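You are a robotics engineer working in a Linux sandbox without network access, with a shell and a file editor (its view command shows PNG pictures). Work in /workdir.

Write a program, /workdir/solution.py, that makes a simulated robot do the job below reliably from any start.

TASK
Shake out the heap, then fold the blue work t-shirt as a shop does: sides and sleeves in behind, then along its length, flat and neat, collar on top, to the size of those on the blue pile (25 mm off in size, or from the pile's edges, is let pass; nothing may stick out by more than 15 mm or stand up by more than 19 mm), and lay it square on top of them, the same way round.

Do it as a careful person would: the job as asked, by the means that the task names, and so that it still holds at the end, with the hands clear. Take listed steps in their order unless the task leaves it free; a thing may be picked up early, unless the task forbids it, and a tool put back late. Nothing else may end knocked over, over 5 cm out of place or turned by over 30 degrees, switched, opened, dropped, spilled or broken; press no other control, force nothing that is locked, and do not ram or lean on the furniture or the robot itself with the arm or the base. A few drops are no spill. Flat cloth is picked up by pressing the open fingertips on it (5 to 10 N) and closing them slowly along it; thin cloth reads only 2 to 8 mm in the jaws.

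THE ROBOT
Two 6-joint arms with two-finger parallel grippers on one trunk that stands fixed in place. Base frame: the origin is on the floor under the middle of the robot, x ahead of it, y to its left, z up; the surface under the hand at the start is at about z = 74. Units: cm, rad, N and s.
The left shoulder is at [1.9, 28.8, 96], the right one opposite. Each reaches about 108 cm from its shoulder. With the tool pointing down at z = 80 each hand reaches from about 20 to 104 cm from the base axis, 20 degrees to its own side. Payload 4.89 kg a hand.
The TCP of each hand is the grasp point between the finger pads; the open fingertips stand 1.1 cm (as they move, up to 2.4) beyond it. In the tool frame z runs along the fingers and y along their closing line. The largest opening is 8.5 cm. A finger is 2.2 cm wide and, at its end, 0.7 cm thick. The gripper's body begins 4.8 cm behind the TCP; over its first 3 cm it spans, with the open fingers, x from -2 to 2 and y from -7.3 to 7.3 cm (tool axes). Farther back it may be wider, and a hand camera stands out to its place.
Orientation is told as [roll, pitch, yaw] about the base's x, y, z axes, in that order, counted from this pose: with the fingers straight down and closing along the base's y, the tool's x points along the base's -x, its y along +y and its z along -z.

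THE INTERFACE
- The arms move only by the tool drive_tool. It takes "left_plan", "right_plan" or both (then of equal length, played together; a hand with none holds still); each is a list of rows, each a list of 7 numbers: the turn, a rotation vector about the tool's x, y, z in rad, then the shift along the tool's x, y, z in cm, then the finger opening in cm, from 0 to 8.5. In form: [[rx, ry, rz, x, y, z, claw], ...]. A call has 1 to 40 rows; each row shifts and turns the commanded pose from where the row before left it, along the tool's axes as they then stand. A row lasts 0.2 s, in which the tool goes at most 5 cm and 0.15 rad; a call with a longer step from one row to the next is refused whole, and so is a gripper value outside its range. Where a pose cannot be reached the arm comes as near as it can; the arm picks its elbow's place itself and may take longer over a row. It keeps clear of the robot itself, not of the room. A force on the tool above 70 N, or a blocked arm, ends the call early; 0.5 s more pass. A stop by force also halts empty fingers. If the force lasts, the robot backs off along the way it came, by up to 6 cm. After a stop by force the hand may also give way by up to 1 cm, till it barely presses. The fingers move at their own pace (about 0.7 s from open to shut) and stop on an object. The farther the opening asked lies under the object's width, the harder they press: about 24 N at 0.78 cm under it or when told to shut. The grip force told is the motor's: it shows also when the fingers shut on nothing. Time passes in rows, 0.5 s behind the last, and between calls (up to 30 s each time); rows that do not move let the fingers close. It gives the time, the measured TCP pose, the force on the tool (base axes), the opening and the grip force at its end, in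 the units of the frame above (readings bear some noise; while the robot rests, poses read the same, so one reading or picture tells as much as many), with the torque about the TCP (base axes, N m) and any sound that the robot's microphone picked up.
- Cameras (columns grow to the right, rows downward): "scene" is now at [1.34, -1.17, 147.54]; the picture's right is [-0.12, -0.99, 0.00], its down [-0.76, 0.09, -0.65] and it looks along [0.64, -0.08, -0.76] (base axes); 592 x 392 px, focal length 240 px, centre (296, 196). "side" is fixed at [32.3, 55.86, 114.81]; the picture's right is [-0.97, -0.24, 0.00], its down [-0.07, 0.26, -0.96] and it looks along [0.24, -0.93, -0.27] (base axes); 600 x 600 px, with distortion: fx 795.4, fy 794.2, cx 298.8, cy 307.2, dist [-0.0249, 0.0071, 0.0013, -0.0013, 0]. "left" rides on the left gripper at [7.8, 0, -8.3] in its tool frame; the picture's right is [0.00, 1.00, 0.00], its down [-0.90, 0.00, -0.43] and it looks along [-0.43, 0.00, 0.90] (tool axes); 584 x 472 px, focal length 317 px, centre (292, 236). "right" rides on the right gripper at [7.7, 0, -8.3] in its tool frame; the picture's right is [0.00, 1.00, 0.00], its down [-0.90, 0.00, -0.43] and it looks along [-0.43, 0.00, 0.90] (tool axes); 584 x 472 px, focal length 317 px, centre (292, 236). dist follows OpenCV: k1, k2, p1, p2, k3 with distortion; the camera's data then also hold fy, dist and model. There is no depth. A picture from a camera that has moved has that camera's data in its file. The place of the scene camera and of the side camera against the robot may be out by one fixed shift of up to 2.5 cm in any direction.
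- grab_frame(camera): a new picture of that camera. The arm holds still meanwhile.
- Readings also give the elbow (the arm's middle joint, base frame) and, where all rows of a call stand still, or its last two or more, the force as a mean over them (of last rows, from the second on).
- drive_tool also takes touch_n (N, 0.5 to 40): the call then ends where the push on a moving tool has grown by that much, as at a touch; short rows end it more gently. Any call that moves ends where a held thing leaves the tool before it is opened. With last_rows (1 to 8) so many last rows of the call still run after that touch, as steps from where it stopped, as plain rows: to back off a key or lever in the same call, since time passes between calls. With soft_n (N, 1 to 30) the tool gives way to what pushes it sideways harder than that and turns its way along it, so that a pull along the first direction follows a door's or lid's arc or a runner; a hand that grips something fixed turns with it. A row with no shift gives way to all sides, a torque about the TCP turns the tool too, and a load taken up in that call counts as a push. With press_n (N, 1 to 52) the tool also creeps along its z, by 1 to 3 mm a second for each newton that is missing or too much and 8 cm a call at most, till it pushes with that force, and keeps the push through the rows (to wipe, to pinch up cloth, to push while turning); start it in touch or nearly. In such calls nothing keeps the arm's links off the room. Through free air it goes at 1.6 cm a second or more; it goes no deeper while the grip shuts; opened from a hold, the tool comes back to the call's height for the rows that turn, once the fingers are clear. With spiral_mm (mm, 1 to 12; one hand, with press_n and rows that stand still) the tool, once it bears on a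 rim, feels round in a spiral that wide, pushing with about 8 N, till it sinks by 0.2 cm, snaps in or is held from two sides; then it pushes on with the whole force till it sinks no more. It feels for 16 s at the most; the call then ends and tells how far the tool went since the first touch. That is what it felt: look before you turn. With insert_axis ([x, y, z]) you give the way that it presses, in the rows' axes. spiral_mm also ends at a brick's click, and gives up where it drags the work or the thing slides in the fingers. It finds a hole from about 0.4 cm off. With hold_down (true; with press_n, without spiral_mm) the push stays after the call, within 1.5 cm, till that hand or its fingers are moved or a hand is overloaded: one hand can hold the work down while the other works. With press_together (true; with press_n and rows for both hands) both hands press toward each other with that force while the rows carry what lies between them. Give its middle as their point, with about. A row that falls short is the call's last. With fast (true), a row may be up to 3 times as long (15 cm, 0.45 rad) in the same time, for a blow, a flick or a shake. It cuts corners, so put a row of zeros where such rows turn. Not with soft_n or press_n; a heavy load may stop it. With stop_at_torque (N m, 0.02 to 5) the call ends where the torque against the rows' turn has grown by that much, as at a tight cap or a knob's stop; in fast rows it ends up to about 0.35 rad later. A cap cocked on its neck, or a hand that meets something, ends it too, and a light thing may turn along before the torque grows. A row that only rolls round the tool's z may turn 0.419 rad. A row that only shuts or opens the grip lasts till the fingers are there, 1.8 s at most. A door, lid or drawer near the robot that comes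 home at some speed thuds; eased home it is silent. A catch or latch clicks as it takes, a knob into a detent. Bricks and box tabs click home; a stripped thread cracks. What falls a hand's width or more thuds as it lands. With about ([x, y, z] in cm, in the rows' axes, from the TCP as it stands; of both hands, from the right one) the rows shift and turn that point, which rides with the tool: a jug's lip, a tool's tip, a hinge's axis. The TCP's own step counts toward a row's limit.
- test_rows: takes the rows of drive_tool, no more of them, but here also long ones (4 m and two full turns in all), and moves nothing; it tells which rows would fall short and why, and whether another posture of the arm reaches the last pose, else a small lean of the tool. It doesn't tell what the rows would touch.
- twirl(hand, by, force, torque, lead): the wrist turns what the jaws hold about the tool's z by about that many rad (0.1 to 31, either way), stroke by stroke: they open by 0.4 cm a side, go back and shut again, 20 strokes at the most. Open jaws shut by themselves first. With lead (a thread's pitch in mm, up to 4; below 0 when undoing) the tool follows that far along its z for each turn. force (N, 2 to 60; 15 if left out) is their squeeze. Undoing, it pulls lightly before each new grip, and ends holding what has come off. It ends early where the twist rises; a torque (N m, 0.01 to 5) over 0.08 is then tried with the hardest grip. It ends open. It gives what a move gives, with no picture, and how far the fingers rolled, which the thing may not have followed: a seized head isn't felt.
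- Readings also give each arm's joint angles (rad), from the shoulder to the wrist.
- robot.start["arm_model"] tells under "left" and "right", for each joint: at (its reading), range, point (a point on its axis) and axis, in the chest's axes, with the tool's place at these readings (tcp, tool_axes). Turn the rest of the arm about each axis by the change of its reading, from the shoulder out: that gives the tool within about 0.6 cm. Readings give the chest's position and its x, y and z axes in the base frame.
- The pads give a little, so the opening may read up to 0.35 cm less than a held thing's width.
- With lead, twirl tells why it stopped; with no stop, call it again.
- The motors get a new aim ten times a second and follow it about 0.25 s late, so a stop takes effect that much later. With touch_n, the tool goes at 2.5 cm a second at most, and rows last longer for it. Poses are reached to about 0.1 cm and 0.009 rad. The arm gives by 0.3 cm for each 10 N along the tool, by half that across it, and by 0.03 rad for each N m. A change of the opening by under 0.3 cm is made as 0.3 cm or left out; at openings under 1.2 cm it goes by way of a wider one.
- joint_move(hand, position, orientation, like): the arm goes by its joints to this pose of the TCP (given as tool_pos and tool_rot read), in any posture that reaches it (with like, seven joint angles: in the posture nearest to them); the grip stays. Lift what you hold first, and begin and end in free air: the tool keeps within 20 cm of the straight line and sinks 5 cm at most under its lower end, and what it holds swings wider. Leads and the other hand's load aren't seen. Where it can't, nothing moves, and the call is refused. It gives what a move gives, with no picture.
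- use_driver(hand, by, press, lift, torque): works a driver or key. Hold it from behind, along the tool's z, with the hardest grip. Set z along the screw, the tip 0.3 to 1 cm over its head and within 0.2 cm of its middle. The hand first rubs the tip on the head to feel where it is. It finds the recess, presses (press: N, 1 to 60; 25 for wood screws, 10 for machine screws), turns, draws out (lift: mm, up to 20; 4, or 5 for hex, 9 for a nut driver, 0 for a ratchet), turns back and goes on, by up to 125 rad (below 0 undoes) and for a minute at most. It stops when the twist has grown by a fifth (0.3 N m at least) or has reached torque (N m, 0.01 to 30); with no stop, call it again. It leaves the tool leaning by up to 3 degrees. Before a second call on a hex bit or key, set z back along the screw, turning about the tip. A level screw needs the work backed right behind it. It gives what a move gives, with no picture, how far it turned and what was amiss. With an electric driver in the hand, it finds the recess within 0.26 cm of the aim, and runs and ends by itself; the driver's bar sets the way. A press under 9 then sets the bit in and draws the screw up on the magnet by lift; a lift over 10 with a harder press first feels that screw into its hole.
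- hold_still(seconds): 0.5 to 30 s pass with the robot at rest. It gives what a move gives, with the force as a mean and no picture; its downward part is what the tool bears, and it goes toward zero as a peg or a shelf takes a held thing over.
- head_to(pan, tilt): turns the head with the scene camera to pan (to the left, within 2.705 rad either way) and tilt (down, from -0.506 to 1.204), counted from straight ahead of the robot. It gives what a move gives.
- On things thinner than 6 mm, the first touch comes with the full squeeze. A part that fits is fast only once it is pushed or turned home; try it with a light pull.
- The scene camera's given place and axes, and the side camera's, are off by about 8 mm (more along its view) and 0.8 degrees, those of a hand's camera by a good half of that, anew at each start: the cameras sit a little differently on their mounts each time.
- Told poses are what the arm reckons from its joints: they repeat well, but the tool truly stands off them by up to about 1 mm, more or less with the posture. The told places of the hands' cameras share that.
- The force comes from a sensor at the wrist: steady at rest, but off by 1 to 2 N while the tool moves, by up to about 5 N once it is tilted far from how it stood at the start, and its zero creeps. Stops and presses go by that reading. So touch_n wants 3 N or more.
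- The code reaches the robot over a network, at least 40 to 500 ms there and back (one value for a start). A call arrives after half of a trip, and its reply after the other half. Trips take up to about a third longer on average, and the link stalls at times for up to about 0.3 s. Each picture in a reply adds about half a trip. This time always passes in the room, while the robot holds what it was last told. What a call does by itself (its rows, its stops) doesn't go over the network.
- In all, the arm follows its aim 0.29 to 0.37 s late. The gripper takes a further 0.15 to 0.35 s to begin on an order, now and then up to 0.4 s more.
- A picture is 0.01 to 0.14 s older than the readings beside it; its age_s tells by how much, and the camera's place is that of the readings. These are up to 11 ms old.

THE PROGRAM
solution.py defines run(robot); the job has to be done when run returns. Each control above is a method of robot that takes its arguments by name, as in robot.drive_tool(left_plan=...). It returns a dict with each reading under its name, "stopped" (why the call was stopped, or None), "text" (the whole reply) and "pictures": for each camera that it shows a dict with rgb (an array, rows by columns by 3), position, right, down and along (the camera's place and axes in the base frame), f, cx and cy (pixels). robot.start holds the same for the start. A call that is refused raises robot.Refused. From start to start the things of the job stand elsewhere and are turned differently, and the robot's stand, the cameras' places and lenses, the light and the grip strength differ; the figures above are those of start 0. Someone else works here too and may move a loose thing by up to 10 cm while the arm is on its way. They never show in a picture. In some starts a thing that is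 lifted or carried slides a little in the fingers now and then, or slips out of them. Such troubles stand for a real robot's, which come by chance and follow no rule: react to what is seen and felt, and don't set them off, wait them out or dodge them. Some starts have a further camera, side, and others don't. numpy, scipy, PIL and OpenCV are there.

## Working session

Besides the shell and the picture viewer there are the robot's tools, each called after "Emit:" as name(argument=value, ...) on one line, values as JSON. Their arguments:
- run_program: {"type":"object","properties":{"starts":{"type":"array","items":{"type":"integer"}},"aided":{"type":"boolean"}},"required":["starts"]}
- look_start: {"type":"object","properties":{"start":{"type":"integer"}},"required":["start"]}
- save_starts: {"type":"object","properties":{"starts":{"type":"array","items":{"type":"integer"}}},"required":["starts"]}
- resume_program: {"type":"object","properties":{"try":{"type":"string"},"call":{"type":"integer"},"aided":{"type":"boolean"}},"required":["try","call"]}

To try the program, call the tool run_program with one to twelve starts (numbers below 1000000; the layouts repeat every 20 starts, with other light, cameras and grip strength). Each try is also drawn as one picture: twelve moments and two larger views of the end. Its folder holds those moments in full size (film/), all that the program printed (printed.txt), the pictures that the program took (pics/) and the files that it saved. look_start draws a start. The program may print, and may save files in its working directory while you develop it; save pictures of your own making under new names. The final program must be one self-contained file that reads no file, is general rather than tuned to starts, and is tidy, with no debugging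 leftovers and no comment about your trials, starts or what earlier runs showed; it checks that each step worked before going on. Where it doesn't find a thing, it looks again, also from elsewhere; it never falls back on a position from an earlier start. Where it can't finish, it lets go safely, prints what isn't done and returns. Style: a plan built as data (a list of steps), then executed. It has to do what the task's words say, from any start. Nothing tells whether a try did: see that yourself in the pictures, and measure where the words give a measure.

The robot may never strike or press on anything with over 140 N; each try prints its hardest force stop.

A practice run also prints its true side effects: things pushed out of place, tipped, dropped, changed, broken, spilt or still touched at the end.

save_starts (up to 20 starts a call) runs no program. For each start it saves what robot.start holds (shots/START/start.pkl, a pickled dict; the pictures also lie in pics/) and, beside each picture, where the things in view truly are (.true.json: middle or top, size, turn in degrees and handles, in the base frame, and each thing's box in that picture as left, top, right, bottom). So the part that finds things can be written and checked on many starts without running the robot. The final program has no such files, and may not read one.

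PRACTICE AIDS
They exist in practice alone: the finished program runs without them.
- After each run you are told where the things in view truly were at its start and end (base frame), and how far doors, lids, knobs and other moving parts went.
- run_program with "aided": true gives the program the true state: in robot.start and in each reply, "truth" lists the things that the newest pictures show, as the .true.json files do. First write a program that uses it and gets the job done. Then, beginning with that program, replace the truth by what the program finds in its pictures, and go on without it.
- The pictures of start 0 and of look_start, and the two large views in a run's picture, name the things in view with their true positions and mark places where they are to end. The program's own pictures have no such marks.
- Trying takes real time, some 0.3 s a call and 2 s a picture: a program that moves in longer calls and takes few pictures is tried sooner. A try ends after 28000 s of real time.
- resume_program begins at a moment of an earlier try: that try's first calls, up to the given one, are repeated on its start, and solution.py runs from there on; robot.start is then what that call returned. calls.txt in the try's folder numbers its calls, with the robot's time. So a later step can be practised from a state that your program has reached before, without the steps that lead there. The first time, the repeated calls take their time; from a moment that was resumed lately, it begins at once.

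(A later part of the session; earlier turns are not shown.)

```bash
cd /workdir; grep -n "TUNE\|hinge" tmp/c_job_021b.py; for d in runs/021_start*; do echo "== $d"; grep -E "VARIANT|edges|collar" $d/log.txt | grep -v "37\.[0-9]x2[78]\.[0-9]),0.[12]" | cut -c1-230 | tail -n 7; done
```

```text
4:TUNE = dict(loop=1.3, taper=0.6, cuff=3, sleeve_z=3.0, hem_z=1.8, taut=0.5, arc=0.8, flat=0, s_lean=0.6, s_slide=2.0, s_force=3,
93:        lean = lean_for(h, [*point, BENCH_Z + 3], TUNE['s_lean'] * inward)
98:        low = np.r_[tips_at(point - TUNE['s_slide'] * inward, 0, lean)['point'][:2], BENCH_Z + 0.15 - lowest]
103:    strokes = [(0, opening)] + [(TUNE['s_slide'] / 3, opening)] * 3 + [(0.12, claw) for claw in np.linspace(opening, 1.2, 4)[1:]] + [(0, 0)] * 2
104:    arms.move([{h: to(by=way * slide[h], claw=claw) for h in bites} for way, claw in strokes], press_n=TUNE['s_force'])
363:    sleeve = TUNE['cuff'] + max(range(12, 20), key=lambda along: edge(shirt, cloth, along, side))
366:    crease = {near: job.pile.width / 2 + TUNE['loop'], far: job.pile.width / 2 + TUNE['loop'] - TUNE['taper']}
374:        low, lean, taut = (TUNE['sleeve_z'], 0.8, -1) if hand == near else (TUNE['hem_z'], 0, 1)
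375:        point = shirt.at(along[hand] + taut * TUNE['taut'] * np.sin(turn), side * (crease[hand] + reach[hand] * np.cos(turn)))
376:        z = TUNE['arc'] * reach[hand] * np.sin(turn) + low * turn / np.pi
377:        if TUNE['flat'] and hand == near and turn > np.pi / 2:
378:            z = TUNE['flat'] + (TUNE['arc'] * reach[hand] - TUNE['flat']) * np.sin(turn) ** 6
395:    arms, shirt, cloth, T = job.arms, job.shirt, job.cloth, TUNE
416:    arms, shirt, T = job.arms, job.shirt, TUNE
== runs/021_start0
  collar (F(73.8,42.8,177.5deg,35.9x27.4),0.47) ((14.1,14.0),(13.8,13.7),(13.5,13.7),(13.1,13.2),(13.1,13.4))
  collar (F(73.8,42.7,177.0deg,35.8x27.4),0.48) ((14.0,14.0),(13.8,13.7),(13.6,13.7),(13.2,13.1),(13.3,13.3))
  edges F(33.6,-6.9,1.6deg,68.7x0.0) ((22.0,21.6),(28.3,28.2),(29.9,27.3),(25.9,23.8),(24.0,23.1),(24.0,23.3),(24.0,23.3),(24.0,23.7),(23.6,23.6))
  edges F(33.6,-6.9,1.6deg,68.7x0.0) ((14.2,21.3),(14.4,28.2),(14.6,27.1),(14.4,23.8),(14.7,22.8),(15.0,23.0),(15.0,23.0),(14.8,23.2),(14.4,22.9))
  collar (F(34.2,-6.7,1.6deg,68.6x27.6),0.25) ((13.1,13.4),(13.4,13.4),(13.5,13.3),(13.6,13.5),(13.9,13.6),(14.0,14.0),(13.8,14.0),(13.9,13.9),(13.7,13.8),(13.5,14.0),(12.9,13.6))
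  collar (F(98.3,-3.5,180.6deg,36.5x28.2),0.36) ((14.1,12.6),(14.1,13.9),(14.3,14.2),(14.0,14.1),(13.9,13.9))
  collar (F(73.8,42.8,177.0deg,35.8x27.5),0.47) ((14.1,13.9),(13.9,13.7),(13.7,13.6),(13.3,13.0),(13.4,13.2))
== runs/021_start12
  edges F(33.8,-8.2,3.0deg,66.8x0.0) ((22.1,22.0),(27.9,27.4),(28.6,26.7),(25.2,24.4),(23.5,22.9),(23.3,23.0),(23.4,23.0),(23.2,23.1),(23.1,22.9))
  edges F(33.8,-8.2,3.0deg,66.8x0.0) ((12.9,21.7),(12.9,26.9),(13.0,26.5),(13.1,24.4),(13.4,22.6),(13.3,22.6),(13.3,22.4),(13.4,22.1),(13.4,21.7))
  collar (F(34.3,-8.6,3.0deg,67.4x26.3),0.4) ((12.8,13.0),(13.0,13.1),(13.2,13.2),(13.1,13.2),(13.3,13.0),(13.2,13.1),(12.9,13.2),(12.8,13.0),(12.5,12.8),(12.6,12.7),(12.1,12.0))
  collar (F(89.3,-5.9,180.5deg,28.5x26.7),1.2) ((13.3,13.3),(13.2,13.3),(13.1,13.1),(13.3,13.2))
CHECK FAILED fold_length collar and print do not lie on top
  collar (F(75.9,42.4,177.5deg,35.3x27.1),0.47) ((13.7,13.8),(13.6,13.6),(13.2,13.3),(13.0,12.8),(13.2,12.8))
  collar (F(59.4,-6.2,0.5deg,30.9x27.1),0.69) ((13.3,13.6),(13.3,13.5),(13.5,13.5),(13.4,13.6))
== runs/021_start13
  collar (F(75.1,46.6,188.0deg,36.2x27.9),0.42) ((14.2,14.2),(14.1,14.2),(13.8,13.8),(13.6,13.5),(13.7,13.5))
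  collar (F(75.7,47.2,188.5deg,35.7x27.4),0.45) ((14.0,13.9),(13.9,13.8),(13.6,13.5),(13.3,13.1),(13.3,13.3))
  edges F(34.4,-3.5,-1.2deg,68.0x0.0) ((22.1,21.9),(28.5,27.8),(29.3,27.9),(25.8,24.5),(23.9,23.1),(24.1,23.2),(24.2,23.3),(23.9,23.4),(23.3,23.7))
  edges F(34.4,-3.5,-1.2deg,68.0x0.0) ((13.9,21.4),(14.0,27.3),(14.1,27.9),(14.3,24.5),(14.2,22.6),(14.3,22.5),(14.2,22.5),(13.9,22.1),(13.3,22.0))
  collar (F(35.0,-3.7,-1.2deg,68.3x28.2),0.19) ((13.0,13.7),(13.4,13.9),(13.5,14.0),(13.9,14.1),(14.0,14.2),(14.1,14.4),(14.3,14.3),(14.1,14.4),(13.8,14.0),(13.6,13.7),(12.7,13.3))
  collar (F(98.3,-3.9,178.3deg,35.4x29.1),0.45) ((13.5,12.3),(13.9,13.1),(14.1,13.9),(14.8,14.5),(14.9,14.8))
  collar (F(75.8,47.2,188.5deg,35.8x27.4),0.49) ((14.0,13.9),(13.9,13.8),(13.5,13.6),(13.1,13.3),(13.2,13.4))
== runs/021_start14
  edges F(35.0,-10.5,7.4deg,68.1x0.0) ((21.1,23.5),(27.2,28.5),(29.9,27.5),(26.9,25.6),(22.9,24.5),(22.8,24.5),(22.7,24.2),(22.7,23.6),(22.7,23.2))
  edges F(35.0,-10.5,7.4deg,68.1x0.0) ((13.7,23.0),(14.2,28.3),(14.7,27.2),(14.7,25.3),(14.7,24.2),(14.8,24.0),(14.9,23.7),(14.9,23.0),(14.2,22.4))
  collar (F(35.2,-10.7,7.4deg,68.3x29.3),0.29) ((13.5,14.1),(14.2,14.2),(14.7,14.5),(14.8,14.5),(14.7,15.0),(14.8,15.0),(14.7,14.8),(14.6,14.6),(14.4,14.3),(14.0,14.0),(13.2,13.5))
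  collar (F(98.3,-2.7,186.4deg,36.0x29.9),0.32) ((14.1,13.6),(14.5,14.4),(14.8,14.9),(15.0,14.9),(14.9,15.0))
CHECK FAILED fold_length collar and print do not lie on top
  collar (F(75.2,43.4,185.5deg,35.6x27.3),0.46) ((14.1,13.8),(13.8,13.7),(13.5,13.4),(13.2,13.1),(13.3,13.1))
  collar (F(60.8,-7.2,7.4deg,36.8x30.4),0.72) ((15.4,15.2),(15.3,15.2),(15.2,15.2),(14.7,15.0),(14.2,14.8))
== runs/021_start15
  collar (F(75.4,43.1,187.0deg,36.1x27.6),0.44) ((14.2,14.0),(14.0,14.0),(13.7,13.6),(13.5,13.4),(13.4,13.6))
  collar (F(75.8,43.9,187.0deg,35.5x27.3),0.47) ((14.0,13.9),(13.8,13.8),(13.5,13.5),(13.1,13.2),(13.2,13.3))
  edges F(35.2,-11.9,7.2deg,67.2x0.0) ((22.2,21.5),(29.4,27.5),(30.8,26.0),(27.7,22.7),(24.5,22.4),(24.4,22.8),(24.2,23.0),(23.8,23.3),(22.9,24.0))
  edges F(35.2,-11.9,7.2deg,67.2x0.0) ((14.8,21.2),(15.0,27.5),(14.9,25.9),(14.8,22.5),(14.8,21.9),(14.7,22.0),(14.2,21.9),(13.5,21.7),(12.5,22.3))
  collar (F(35.3,-11.0,6.2deg,67.7x28.7),0.5) ((13.6,14.2),(14.1,14.3),(14.2,14.4),(14.2,14.2),(14.3,14.4),(14.5,14.5),(14.4,14.5),(14.0,14.4),(13.8,14.0),(12.8,13.5),(12.0,13.1))
  collar (F(99.0,-4.4,184.7deg,36.1x29.6),0.42) ((14.0,14.0),(14.6,14.5),(14.7,14.6),(14.7,14.7),(15.0,14.9))
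  collar (F(75.8,43.8,186.5deg,35.5x27.2),0.47) ((13.9,13.9),(13.8,13.7),(13.4,13.4),(13.2,13.1),(13.3,13.1))
== runs/021_start16
  collar (F(77.5,47.0,192.5deg,36.2x27.9),0.42) ((14.4,14.0),(14.1,14.1),(13.7,14.0),(13.2,13.6),(13.3,13.7))
  collar (F(77.7,47.8,191.5deg,35.7x27.4),0.47) ((14.0,14.0),(13.8,13.9),(13.5,13.6),(13.3,13.2),(13.4,13.1))
  edges F(36.6,-15.1,10.4deg,65.7x0.0) ((22.3,22.5),(27.9,27.1),(27.7,26.6),(24.9,24.7),(23.0,23.2),(23.0,23.3),(23.0,23.3),(23.1,23.2),(23.0,21.7))
  edges F(36.6,-15.1,10.4deg,65.7x0.0) ((15.3,20.4),(15.7,26.5),(15.7,26.2),(15.7,24.1),(15.8,22.3),(15.6,22.1),(15.4,21.9),(14.9,21.5),(14.1,19.9))
  collar (F(36.5,-14.8,9.9deg,66.6x31.0),0.54) ((14.9,15.6),(15.6,15.8),(15.6,15.6),(15.6,15.3),(15.6,15.5),(15.6,15.0),(15.4,15.4),(15.1,15.3),(14.6,15.1),(14.0,14.3))
  collar (F(77.7,48.0,192.5deg,35.6x27.4),0.45) ((13.9,14.0),(13.8,13.9),(13.4,13.7),(13.1,13.3),(13.2,13.4))
  edges F(36.6,-15.1,10.4deg,65.7x0.0) ((15.3,15.4),(15.7,15.6),(15.7,15.5),(15.5,15.5),(15.6,15.2),(15.2,15.6),(14.7,15.5),(14.1,14.8),(13.0,13.6))
== runs/021_start17
VARIANT {'flat': 2.6}
  collar (F(75.2,42.8,180.5deg,36.2x27.4),0.48) ((14.0,14.0),(13.7,13.8),(13.6,13.6),(13.3,13.2),(13.5,13.0))
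  collar (F(75.3,43.1,181.5deg,35.8x27.3),0.47) ((14.0,13.8),(13.8,13.9),(13.4,13.6),(13.3,13.2),(13.3,13.2))
  edges F(37.7,-4.5,-0.2deg,62.6x0.0) ((15.6,21.7),(14.8,22.4),(16.1,20.1),(17.4,20.1),(18.9,21.1),(20.4,21.6),(21.5,22.3),(22.5,22.2),(-3.0,21.7))
  collar (F(75.4,42.9,181.0deg,35.8x27.4),0.48) ((13.8,14.0),(13.7,14.1),(13.3,13.7),(13.2,13.3),(13.4,13.2))
  edges F(42.9,-13.5,8.2deg,61.9x0.0) ((21.4,16.5),(23.0,16.6),(21.9,15.8),(22.9,16.9),(23.2,19.6),(23.0,20.7),(22.9,21.4),(21.4,21.9),(21.1,-13.4))
  collar (F(75.3,43.1,181.5deg,35.8x27.3),0.46) ((14.0,14.0),(13.8,13.9),(13.4,13.6),(13.3,13.2),(13.4,13.2))
== runs/021_start18
  collar (F(76.9,46.0,188.0deg,35.8x27.5),0.44) ((14.1,13.9),(13.9,13.9),(13.6,13.6),(13.2,13.3),(13.2,13.4))
  collar (F(76.9,46.0,188.0deg,35.7x27.6),0.46) ((14.1,13.8),(13.9,13.8),(13.7,13.5),(13.3,13.3),(13.3,13.3))
  edges F(34.9,-7.4,5.1deg,67.9x0.0) ((21.8,21.9),(28.2,28.0),(28.2,28.2),(25.0,25.9),(22.7,23.7),(22.5,23.7),(22.4,23.7),(22.5,23.1),(22.4,22.4))
  edges F(34.9,-7.4,5.1deg,67.9x0.0) ((14.9,21.6),(14.9,27.8),(14.9,28.0),(14.6,25.7),(14.7,23.2),(15.0,23.2),(15.2,23.0),(14.8,22.6),(14.2,21.9))
  collar (F(35.3,-7.9,5.6deg,67.8x30.3),0.53) ((15.1,14.1),(15.3,14.8),(15.2,14.8),(14.9,15.0),(15.0,15.1),(15.1,15.1),(15.2,15.3),(15.3,15.4),(15.1,15.4),(14.3,14.8),(13.5,13.9))
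  collar (F(76.9,45.9,187.5deg,35.7x27.5),0.45) ((14.0,13.9),(13.9,13.9),(13.7,13.6),(13.4,13.2),(13.4,13.2))
  edges F(34.9,-7.4,5.1deg,67.9x0.0) ((14.6,14.8),(14.8,15.3),(14.9,15.2),(14.7,15.3),(14.9,15.4),(15.0,15.4),(15.1,15.6),(14.6,15.0),(14.0,14.1))
== runs/021_start19
  collar (F(78.0,38.4,160.5deg,36.3x28.1),0.43) ((14.4,14.3),(14.2,14.2),(14.0,13.8),(13.7,13.4),(13.7,13.3))
  collar (F(77.7,39.0,161.5deg,35.9x27.6),0.44) ((14.1,14.0),(13.9,13.9),(13.6,13.6),(13.2,13.3),(13.3,13.4))
  edges F(33.5,-5.7,3.7deg,68.1x0.0) ((21.7,22.1),(27.2,29.7),(27.8,28.8),(26.3,26.5),(22.5,24.6),(22.5,24.4),(22.7,24.1),(22.9,23.6),(22.9,22.5))
  edges F(33.5,-5.7,3.7deg,68.1x0.0) ((14.5,21.1),(15.0,28.9),(15.0,28.6),(15.2,26.3),(15.3,23.9),(15.5,23.6),(15.2,23.2),(14.9,22.6),(14.3,21.7))
  collar (F(33.8,-6.0,3.7deg,68.1x31.0),0.33) ((14.7,15.2),(15.3,15.3),(15.3,15.3),(15.5,15.2),(15.6,15.2),(15.7,15.4),(15.8,15.7),(15.6,15.6),(15.5,15.5),(15.1,15.4),(14.5,14.5))
  collar (F(77.7,38.9,161.5deg,35.8x27.5),0.46) ((14.1,14.0),(13.8,13.9),(13.5,13.7),(13.1,13.3),(13.2,13.4))
  edges F(33.5,-5.7,3.7deg,68.1x0.0) ((14.5,15.6),(14.9,15.6),(15.0,15.7),(15.2,15.6),(15.3,15.6),(15.4,16.1),(15.2,15.9),(14.9,15.9),(14.0,15.2))
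== runs/021_start2
  collar (F(77.0,39.5,179.0deg,36.3x27.9),0.43) ((14.2,14.1),(14.0,14.0),(13.8,13.9),(13.5,13.5),(13.3,13.7))
  collar (F(77.5,40.1,179.0deg,35.8x27.6),0.44) ((14.2,14.0),(13.9,13.9),(13.7,13.6),(13.3,13.2),(13.2,13.4))
  edges F(34.9,-10.9,8.8deg,67.8x0.0) ((21.0,23.0),(27.3,28.6),(29.6,27.3),(28.2,25.2),(23.2,23.7),(23.1,23.8),(23.2,23.8),(23.2,23.2),(22.7,22.6))
  edges F(34.9,-10.9,8.8deg,67.8x0.0) ((14.3,22.3),(14.2,28.2),(14.3,27.0),(14.2,24.9),(14.6,23.0),(14.5,22.9),(14.4,22.7),(14.3,22.3),(13.9,21.6))
  collar (F(35.5,-11.1,8.3deg,67.4x29.9),0.31) ((14.6,14.3),(14.5,14.6),(14.7,14.8),(14.7,15.0),(15.1,14.9),(15.2,14.9),(15.1,15.1),(15.0,15.1),(14.8,14.9),(14.2,14.5),(13.2,13.4))
  collar (F(100.2,-1.8,189.3deg,36.1x31.1),0.32) ((14.4,14.2),(14.8,15.0),(15.2,15.2),(15.4,15.5),(15.9,15.9))
  collar (F(77.5,40.1,179.0deg,35.8x27.5),0.46) ((14.2,14.0),(13.9,13.9),(13.7,13.5),(13.3,13.2),(13.2,13.3))
== runs/021_start6
VARIANT {'flat': 0}
  collar (F(77.3,41.3,175.5deg,36.2x26.7),0.48) ((13.6,13.7),(13.5,13.5),(13.3,13.3),(12.8,12.8),(12.6,13.0))
  collar (F(76.9,41.5,175.5deg,35.4x26.2),0.52) ((13.6,13.3),(13.3,13.3),(12.9,12.8),(12.9,12.4),(12.7,12.6))
  edges F(41.9,-5.1,-1.0deg,61.2x0.0) ((19.0,25.0),(23.3,29.2),(20.2,28.1),(16.9,25.7),(19.0,24.8),(20.7,23.9),(22.3,23.5),(23.2,22.6),(-15.5,17.7))
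  collar (F(76.9,41.4,175.0deg,35.4x26.2),0.52) ((13.5,13.4),(13.2,13.4),(12.9,12.9),(12.9,12.3),(12.8,12.5))
  collar (F(76.9,41.4,175.0deg,35.4x26.3),0.52) ((13.5,13.3),(13.3,13.3),(13.0,12.8),(13.0,12.3),(12.9,12.5))
== runs/021_start9
  collar (F(77.5,45.5,191.5deg,36.0x27.6),0.45) ((14.1,14.0),(13.8,14.0),(13.5,13.7),(13.2,13.4),(13.2,13.4))
  collar (F(77.3,45.5,191.0deg,35.8x27.5),0.45) ((14.1,14.0),(13.9,13.9),(13.6,13.6),(13.3,13.3),(13.4,13.3))
  edges F(37.4,-12.7,6.2deg,67.2x0.0) ((21.5,20.8),(25.8,25.4),(25.6,24.1),(25.1,22.4),(23.8,22.9),(24.1,23.2),(24.0,23.2),(23.7,23.2),(22.4,23.4))
  edges F(37.4,-12.7,6.2deg,67.2x0.0) ((18.7,20.8),(18.4,25.4),(18.1,24.1),(18.0,22.3),(18.2,22.9),(17.8,23.0),(16.5,23.0),(15.0,23.0),(13.2,23.4))
  collar (F(37.4,-10.0,3.2deg,66.8x32.3),0.77) ((16.1,15.9),(15.8,16.2),(15.9,16.1),(15.9,16.4),(16.6,15.7),(16.5,16.3),(16.4,16.1),(15.6,15.7),(14.5,15.0),(13.7,14.3))
  collar (F(77.3,45.6,191.5deg,35.8x27.5),0.45) ((14.0,14.0),(13.9,13.9),(13.5,13.7),(13.1,13.4),(13.2,13.5))
  edges F(37.4,-12.7,6.2deg,67.2x0.0) ((18.4,13.0),(18.1,13.9),(17.6,14.4),(17.4,15.1),(17.4,15.3),(17.0,15.6),(15.7,15.3),(14.0,14.8),(12.0,14.2))
```

```bash
cd /workdir; ./mk.sh "_S.update(cap=260,go_on=['evenly','size of'],profile=1,stop_at=('lay_on_pile',))"; python -c "import solution"; cp src/c_job.py tmp/c_job_022.py; cp src/b_see.py tmp/b_see_022.py; cp src/a_head.py tmp/a_head_022.py
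```

```text
(no output)
```

Emit:
run_program(starts=[21,23,24,25,27,28,29,30,31,36,38,39], aided=true)

```text
start 21: the program ran to its end; ended at 466 s after 190 calls; force stops 0; side effects: none; picture: runs/022_start21/film.png
truly, at the start (base frame, cm): blue work t-shirt middle [59.4, -6.6, 78.6], its own corners (two of the hem, then the upper outer ends) [[69.2, -10.9, 74.2], [66.0, -9.0, 74.1], [69.0, -2.7, 77.0], [69.0, -4.1, 74.4]], the middle of its top edge [53.6, -4.5, 81.9], 12% lying open; folded work t-shirt middle [59.3, 45.2, 76.9], turned -81.0 degrees
truly, at the end (base frame, cm): blue work t-shirt middle [57.7, 45.0, 79.2], its own corners (two of the hem, then the upper outer ends) [[68.8, 52.0, 79.2], [69.3, 40.1, 78.9], [67.4, 40.3, 79.9], [59.0, 51.4, 79.1]], the middle of its top edge [76.4, 47.7, 78.1], 32% lying open
Could not turn the back to the robot: the shirt does not hang open from its hem
The shirt lies folded on the pile.

start 23: the program ran to its end; ended at 320 s after 146 calls; force stops 0; side effects: none; picture: runs/022_start23/film.png
truly, at the start (base frame, cm): blue work t-shirt middle [59.6, -7.5, 78.1], its own corners (two of the hem, then the upper outer ends) [[69.1, -6.2, 74.9], [58.8, -9.7, 74.1], [68.2, 3.2, 74.8], [67.2, -14.0, 74.1]], the middle of its top edge [49.0, -4.0, 74.4], 12% lying open; folded work t-shirt middle [59.7, 42.6, 76.9], turned -108.0 degrees; folded work t-shirt middle [59.7, 42.7, 74.9], turned -111.0 degrees
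truly, at the end (base frame, cm): blue work t-shirt middle [56.1, 44.5, 79.2], its own corners (two of the hem, then the upper outer ends) [[67.3, 44.5, 79.3], [60.9, 32.4, 79.7], [64.4, 40.7, 80.1], [61.9, 45.3, 79.2]], the middle of its top edge [74.3, 37.2, 78.1], 31% lying open; folded work t-shirt middle [59.7, 42.6, 76.9], turned -108.0 degrees; folded work t-shirt middle [59.7, 42.7, 74.9], turned -111.0 degrees

start 24: the program ran to its end; ended at 362 s after 158 calls; force stops 0; side effects: none; picture: runs/022_start24/film.png
truly, at the start (base frame, cm): blue work t-shirt middle [59.4, -6.6, 78.6], its own corners (two of the hem, then the upper outer ends) [[69.2, -10.9, 74.2], [66.0, -9.0, 74.1], [69.0, -2.7, 77.0], [69.0, -4.1, 74.4]], the middle of its top edge [53.6, -4.5, 81.9], 12% lying open; folded work t-shirt middle [60.1, 44.4, 76.9], turned -74.0 degrees; folded work t-shirt middle [60.5, 43.9, 74.9], turned -77.0 degrees
truly, at the end (base frame, cm): blue work t-shirt middle [58.5, 44.0, 79.3], its own corners (two of the hem, then the upper outer ends) [[69.3, 53.4, 79.3], [71.9, 40.7, 80.1], [62.2, 37.3, 80.4], [64.5, 43.5, 78.4]], the middle of its top edge [76.2, 49.1, 78.1], 29% lying open
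The shirt lies folded on the pile.

start 25: the program ran to its end; ended at 428 s after 176 calls; force stops 0; side effects: none; picture: runs/022_start25/film.png
truly, at the start (base frame, cm): blue work t-shirt middle [59.6, -7.5, 78.1], its own corners (two of the hem, then the upper outer ends) [[69.1, -6.2, 74.9], [58.8, -9.7, 74.1], [68.2, 3.2, 74.8], [67.2, -14.0, 74.1]], the middle of its top edge [49.0, -4.0, 74.4], 12% lying open; folded work t-shirt middle [55.9, 41.7, 76.9], turned -83.0 degrees; folded work t-shirt middle [56.4, 41.6, 74.9], turned -86.0 degrees
truly, at the end (base frame, cm): blue work t-shirt middle [54.3, 42.0, 79.1], its own corners (two of the hem, then the upper outer ends) [[65.3, 46.8, 79.3], [67.3, 35.1, 79.0], [63.3, 41.6, 79.9], [56.0, 44.8, 78.6]], the middle of its top edge [73.0, 44.5, 78.1], 32% lying open
Could not shake out the heap: the shirt has slipped from the hand
The shirt lies folded on the pile.

start 27: the program ran to its end; ended at 325 s after 148 calls; force stops 0; side effects: none; picture: runs/022_start27/film.png
truly, at the start (base frame, cm): blue work t-shirt middle [58.4, -4.5, 78.1], its own corners (two of the hem, then the upper outer ends) [[48.9, -5.8, 74.9], [59.2, -2.3, 74.1], [49.8, -15.2, 74.8], [50.8, 1.9, 74.1]], the middle of its top edge [69.0, -8.0, 74.4], 12% lying open; folded work t-shirt middle [55.9, 40.7, 76.9], turned -85.0 degrees; folded work t-shirt middle [56.4, 40.4, 74.9], turned -88.0 degrees
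truly, at the end (base frame, cm): blue work t-shirt middle [53.1, 40.7, 79.1], its own corners (two of the hem, then the upper outer ends) [[63.8, 46.2, 79.2], [64.2, 35.0, 78.7], [58.0, 39.4, 78.4], [55.0, 45.9, 78.5]], the middle of its top edge [72.6, 42.3, 78.1], 32% lying open
The shirt lies folded on the pile.

start 28: the program ran to its end; ended at 429 s after 181 calls; force stops 0; side effects: none; picture: runs/022_start28/film.png
truly, at the start (base frame, cm): blue work t-shirt middle [58.4, -4.5, 78.1], its own corners (two of the hem, then the upper outer ends) [[48.9, -5.8, 74.9], [59.2, -2.3, 74.1], [49.8, -15.2, 74.8], [50.8, 1.9, 74.1]], the middle of its top edge [69.0, -8.0, 74.4], 12% lying open; folded work t-shirt middle [57.0, 40.7, 76.9], turned -85.0 degrees; folded work t-shirt middle [57.5, 40.5, 74.9], turned -87.0 degrees
truly, at the end (base frame, cm): blue work t-shirt middle [56.0, 40.5, 79.1], its own corners (two of the hem, then the upper outer ends) [[66.8, 47.6, 79.0], [68.1, 32.4, 79.6], [58.5, 37.1, 79.1], [56.6, 43.4, 80.0]], the middle of its top edge [74.2, 43.5, 78.1], 32% lying open
Could not take up the hem: the shirt has slipped from a hand
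The shirt lies folded on the pile.

start 29: the program ran to its end; ended at 438 s after 174 calls; force stops 0; side effects: none; picture: runs/022_start29/film.png
truly, at the start (base frame, cm): blue work t-shirt middle [58.6, -5.4, 78.6], its own corners (two of the hem, then the upper outer ends) [[48.8, -1.1, 74.2], [52.0, -3.0, 74.1], [49.0, -9.3, 77.0], [49.0, -8.0, 74.4]], the middle of its top edge [64.4, -7.5, 81.9], 12% lying open; folded work t-shirt middle [59.5, 42.0, 76.9], turned -79.0 degrees; folded work t-shirt middle [60.0, 42.0, 74.9], turned -82.0 degrees
truly, at the end (base frame, cm): blue work t-shirt middle [86.8, -7.3, 75.7], its own corners (two of the hem, then the upper outer ends) [[101.7, 5.4, 74.6], [103.2, -13.3, 75.6], [85.3, -16.8, 75.6], [84.2, -1.8, 74.9]], the middle of its top edge [97.3, -6.4, 74.8], 28% lying open; folded work t-shirt middle [59.5, 42.0, 76.9], turned -79.0 degrees; folded work t-shirt middle [60.0, 42.0, 74.9], turned -82.0 degrees
Could not take up the hem: the shirt has slipped from a hand

start 30: the program ran to its end; ended at 288 s after 136 calls; force stops 0; side effects: ws shirt is still touched; picture: runs/022_start30/film.png
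truly, at the start (base frame, cm): blue work t-shirt middle [59.4, -6.6, 78.6], its own corners (two of the hem, then the upper outer ends) [[69.2, -10.9, 74.2], [66.0, -9.0, 74.1], [69.0, -2.7, 77.0], [69.0, -4.1, 74.4]], the middle of its top edge [53.6, -4.5, 81.9], 12% lying open; folded work t-shirt middle [59.9, 41.9, 76.9], turned -76.0 degrees; folded work t-shirt middle [60.3, 41.6, 74.9], turned -79.0 degrees
truly, at the end (base frame, cm): blue work t-shirt middle [46.3, 1.8, 134.0], its own corners (two of the hem, then the upper outer ends) [[41.7, -8.9, 116.5], [46.0, -40.2, 148.3], [50.4, -8.3, 105.3], [43.1, 39.1, 145.0]], the middle of its top edge [48.7, 24.0, 122.5], 16% lying open
Could not take up the hem: the shirt has slipped from a hand
Could not take up the hem: the shirt has slipped from a hand

start 31: the program ran to its end; ended at 279 s after 130 calls; force stops 0; side effects: ws shirt is still touched; picture: runs/022_start31/film.png
truly, at the start (base frame, cm): blue work t-shirt middle [59.6, -7.5, 78.1], its own corners (two of the hem, then the upper outer ends) [[69.1, -6.2, 74.9], [58.8, -9.7, 74.1], [68.2, 3.2, 74.8], [67.2, -14.0, 74.1]], the middle of its top edge [49.0, -4.0, 74.4], 12% lying open; folded work t-shirt middle [58.3, 42.4, 76.9], turned -95.0 degrees; folded work t-shirt middle [58.8, 41.1, 74.9], turned -98.0 degrees
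truly, at the end (base frame, cm): blue work t-shirt middle [83.9, -4.6, 75.4], its own corners (two of the hem, then the upper outer ends) [[87.6, 0.7, 74.7], [95.1, -9.1, 74.3], [88.0, -9.2, 74.7], [82.9, 1.7, 75.8]], the middle of its top edge [101.9, -6.6, 74.2], 28% lying open; folded work t-shirt middle [58.8, 41.1, 74.9], turned -98.0 degrees; folded work t-shirt middle [58.3, 42.4, 76.9], turned -95.0 degrees

start 36: the program ran to its end; ended at 324 s after 146 calls; force stops 0; side effects: none; picture: runs/022_start36/film.png
truly, at the start (base frame, cm): blue work t-shirt middle [58.4, -4.5, 78.1], its own corners (two of the hem, then the upper outer ends) [[48.9, -5.8, 74.9], [59.2, -2.3, 74.1], [49.8, -15.2, 74.8], [50.8, 1.9, 74.1]], the middle of its top edge [69.0, -8.0, 74.4], 12% lying open; folded work t-shirt middle [60.2, 44.1, 76.9], turned -78.0 degrees; folded work t-shirt middle [60.6, 44.0, 74.9], turned -80.0 degrees
truly, at the end (base frame, cm): blue work t-shirt middle [57.9, 43.2, 79.2], its own corners (two of the hem, then the upper outer ends) [[68.8, 51.7, 79.1], [70.2, 40.5, 79.4], [59.3, 40.4, 78.7], [64.2, 39.9, 80.7]], the middle of its top edge [76.0, 46.7, 78.1], 29% lying open
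The shirt lies folded on the pile.

start 38: the program ran to its end; ended at 345 s after 151 calls; force stops 0; side effects: none; picture: runs/022_start38/film.png
truly, at the start (base frame, cm): blue work t-shirt middle [58.4, -4.5, 78.1], its own corners (two of the hem, then the upper outer ends) [[48.9, -5.8, 74.9], [59.2, -2.3, 74.1], [49.8, -15.2, 74.8], [50.8, 1.9, 74.1]], the middle of its top edge [69.0, -8.0, 74.4], 12% lying open; folded work t-shirt middle [59.3, 43.8, 76.9], turned -82.0 degrees; folded work t-shirt middle [59.7, 43.9, 74.9], turned -85.0 degrees
truly, at the end (base frame, cm): blue work t-shirt middle [57.3, 43.6, 79.2], its own corners (two of the hem, then the upper outer ends) [[67.2, 53.4, 78.8], [68.9, 40.4, 79.0], [62.0, 40.0, 78.8], [57.4, 46.9, 79.1]], the middle of its top edge [76.3, 44.9, 78.1], 32% lying open
The shirt lies folded on the pile.

start 39: the program ran to its end; ended at 346 s after 154 calls; force stops 0; side effects: none; picture: runs/022_start39/film.png
truly, at the start (base frame, cm): blue work t-shirt middle [58.4, -4.5, 78.1], its own corners (two of the hem, then the upper outer ends) [[48.9, -5.8, 74.9], [59.2, -2.3, 74.1], [49.8, -15.2, 74.8], [50.8, 1.9, 74.1]], the middle of its top edge [69.0, -8.0, 74.4], 12% lying open; folded work t-shirt middle [60.7, 44.8, 76.9], turned -108.0 degrees; folded work t-shirt middle [60.7, 44.8, 74.9], turned -111.0 degrees
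truly, at the end (base frame, cm): blue work t-shirt middle [56.8, 46.4, 79.4], its own corners (two of the hem, then the upper outer ends) [[69.7, 47.7, 78.6], [65.2, 37.1, 79.4], [58.3, 39.2, 78.6], [60.9, 53.7, 79.1]], the middle of its top edge [74.6, 39.9, 78.1], 29% lying open
The shirt lies folded on the pile.
```

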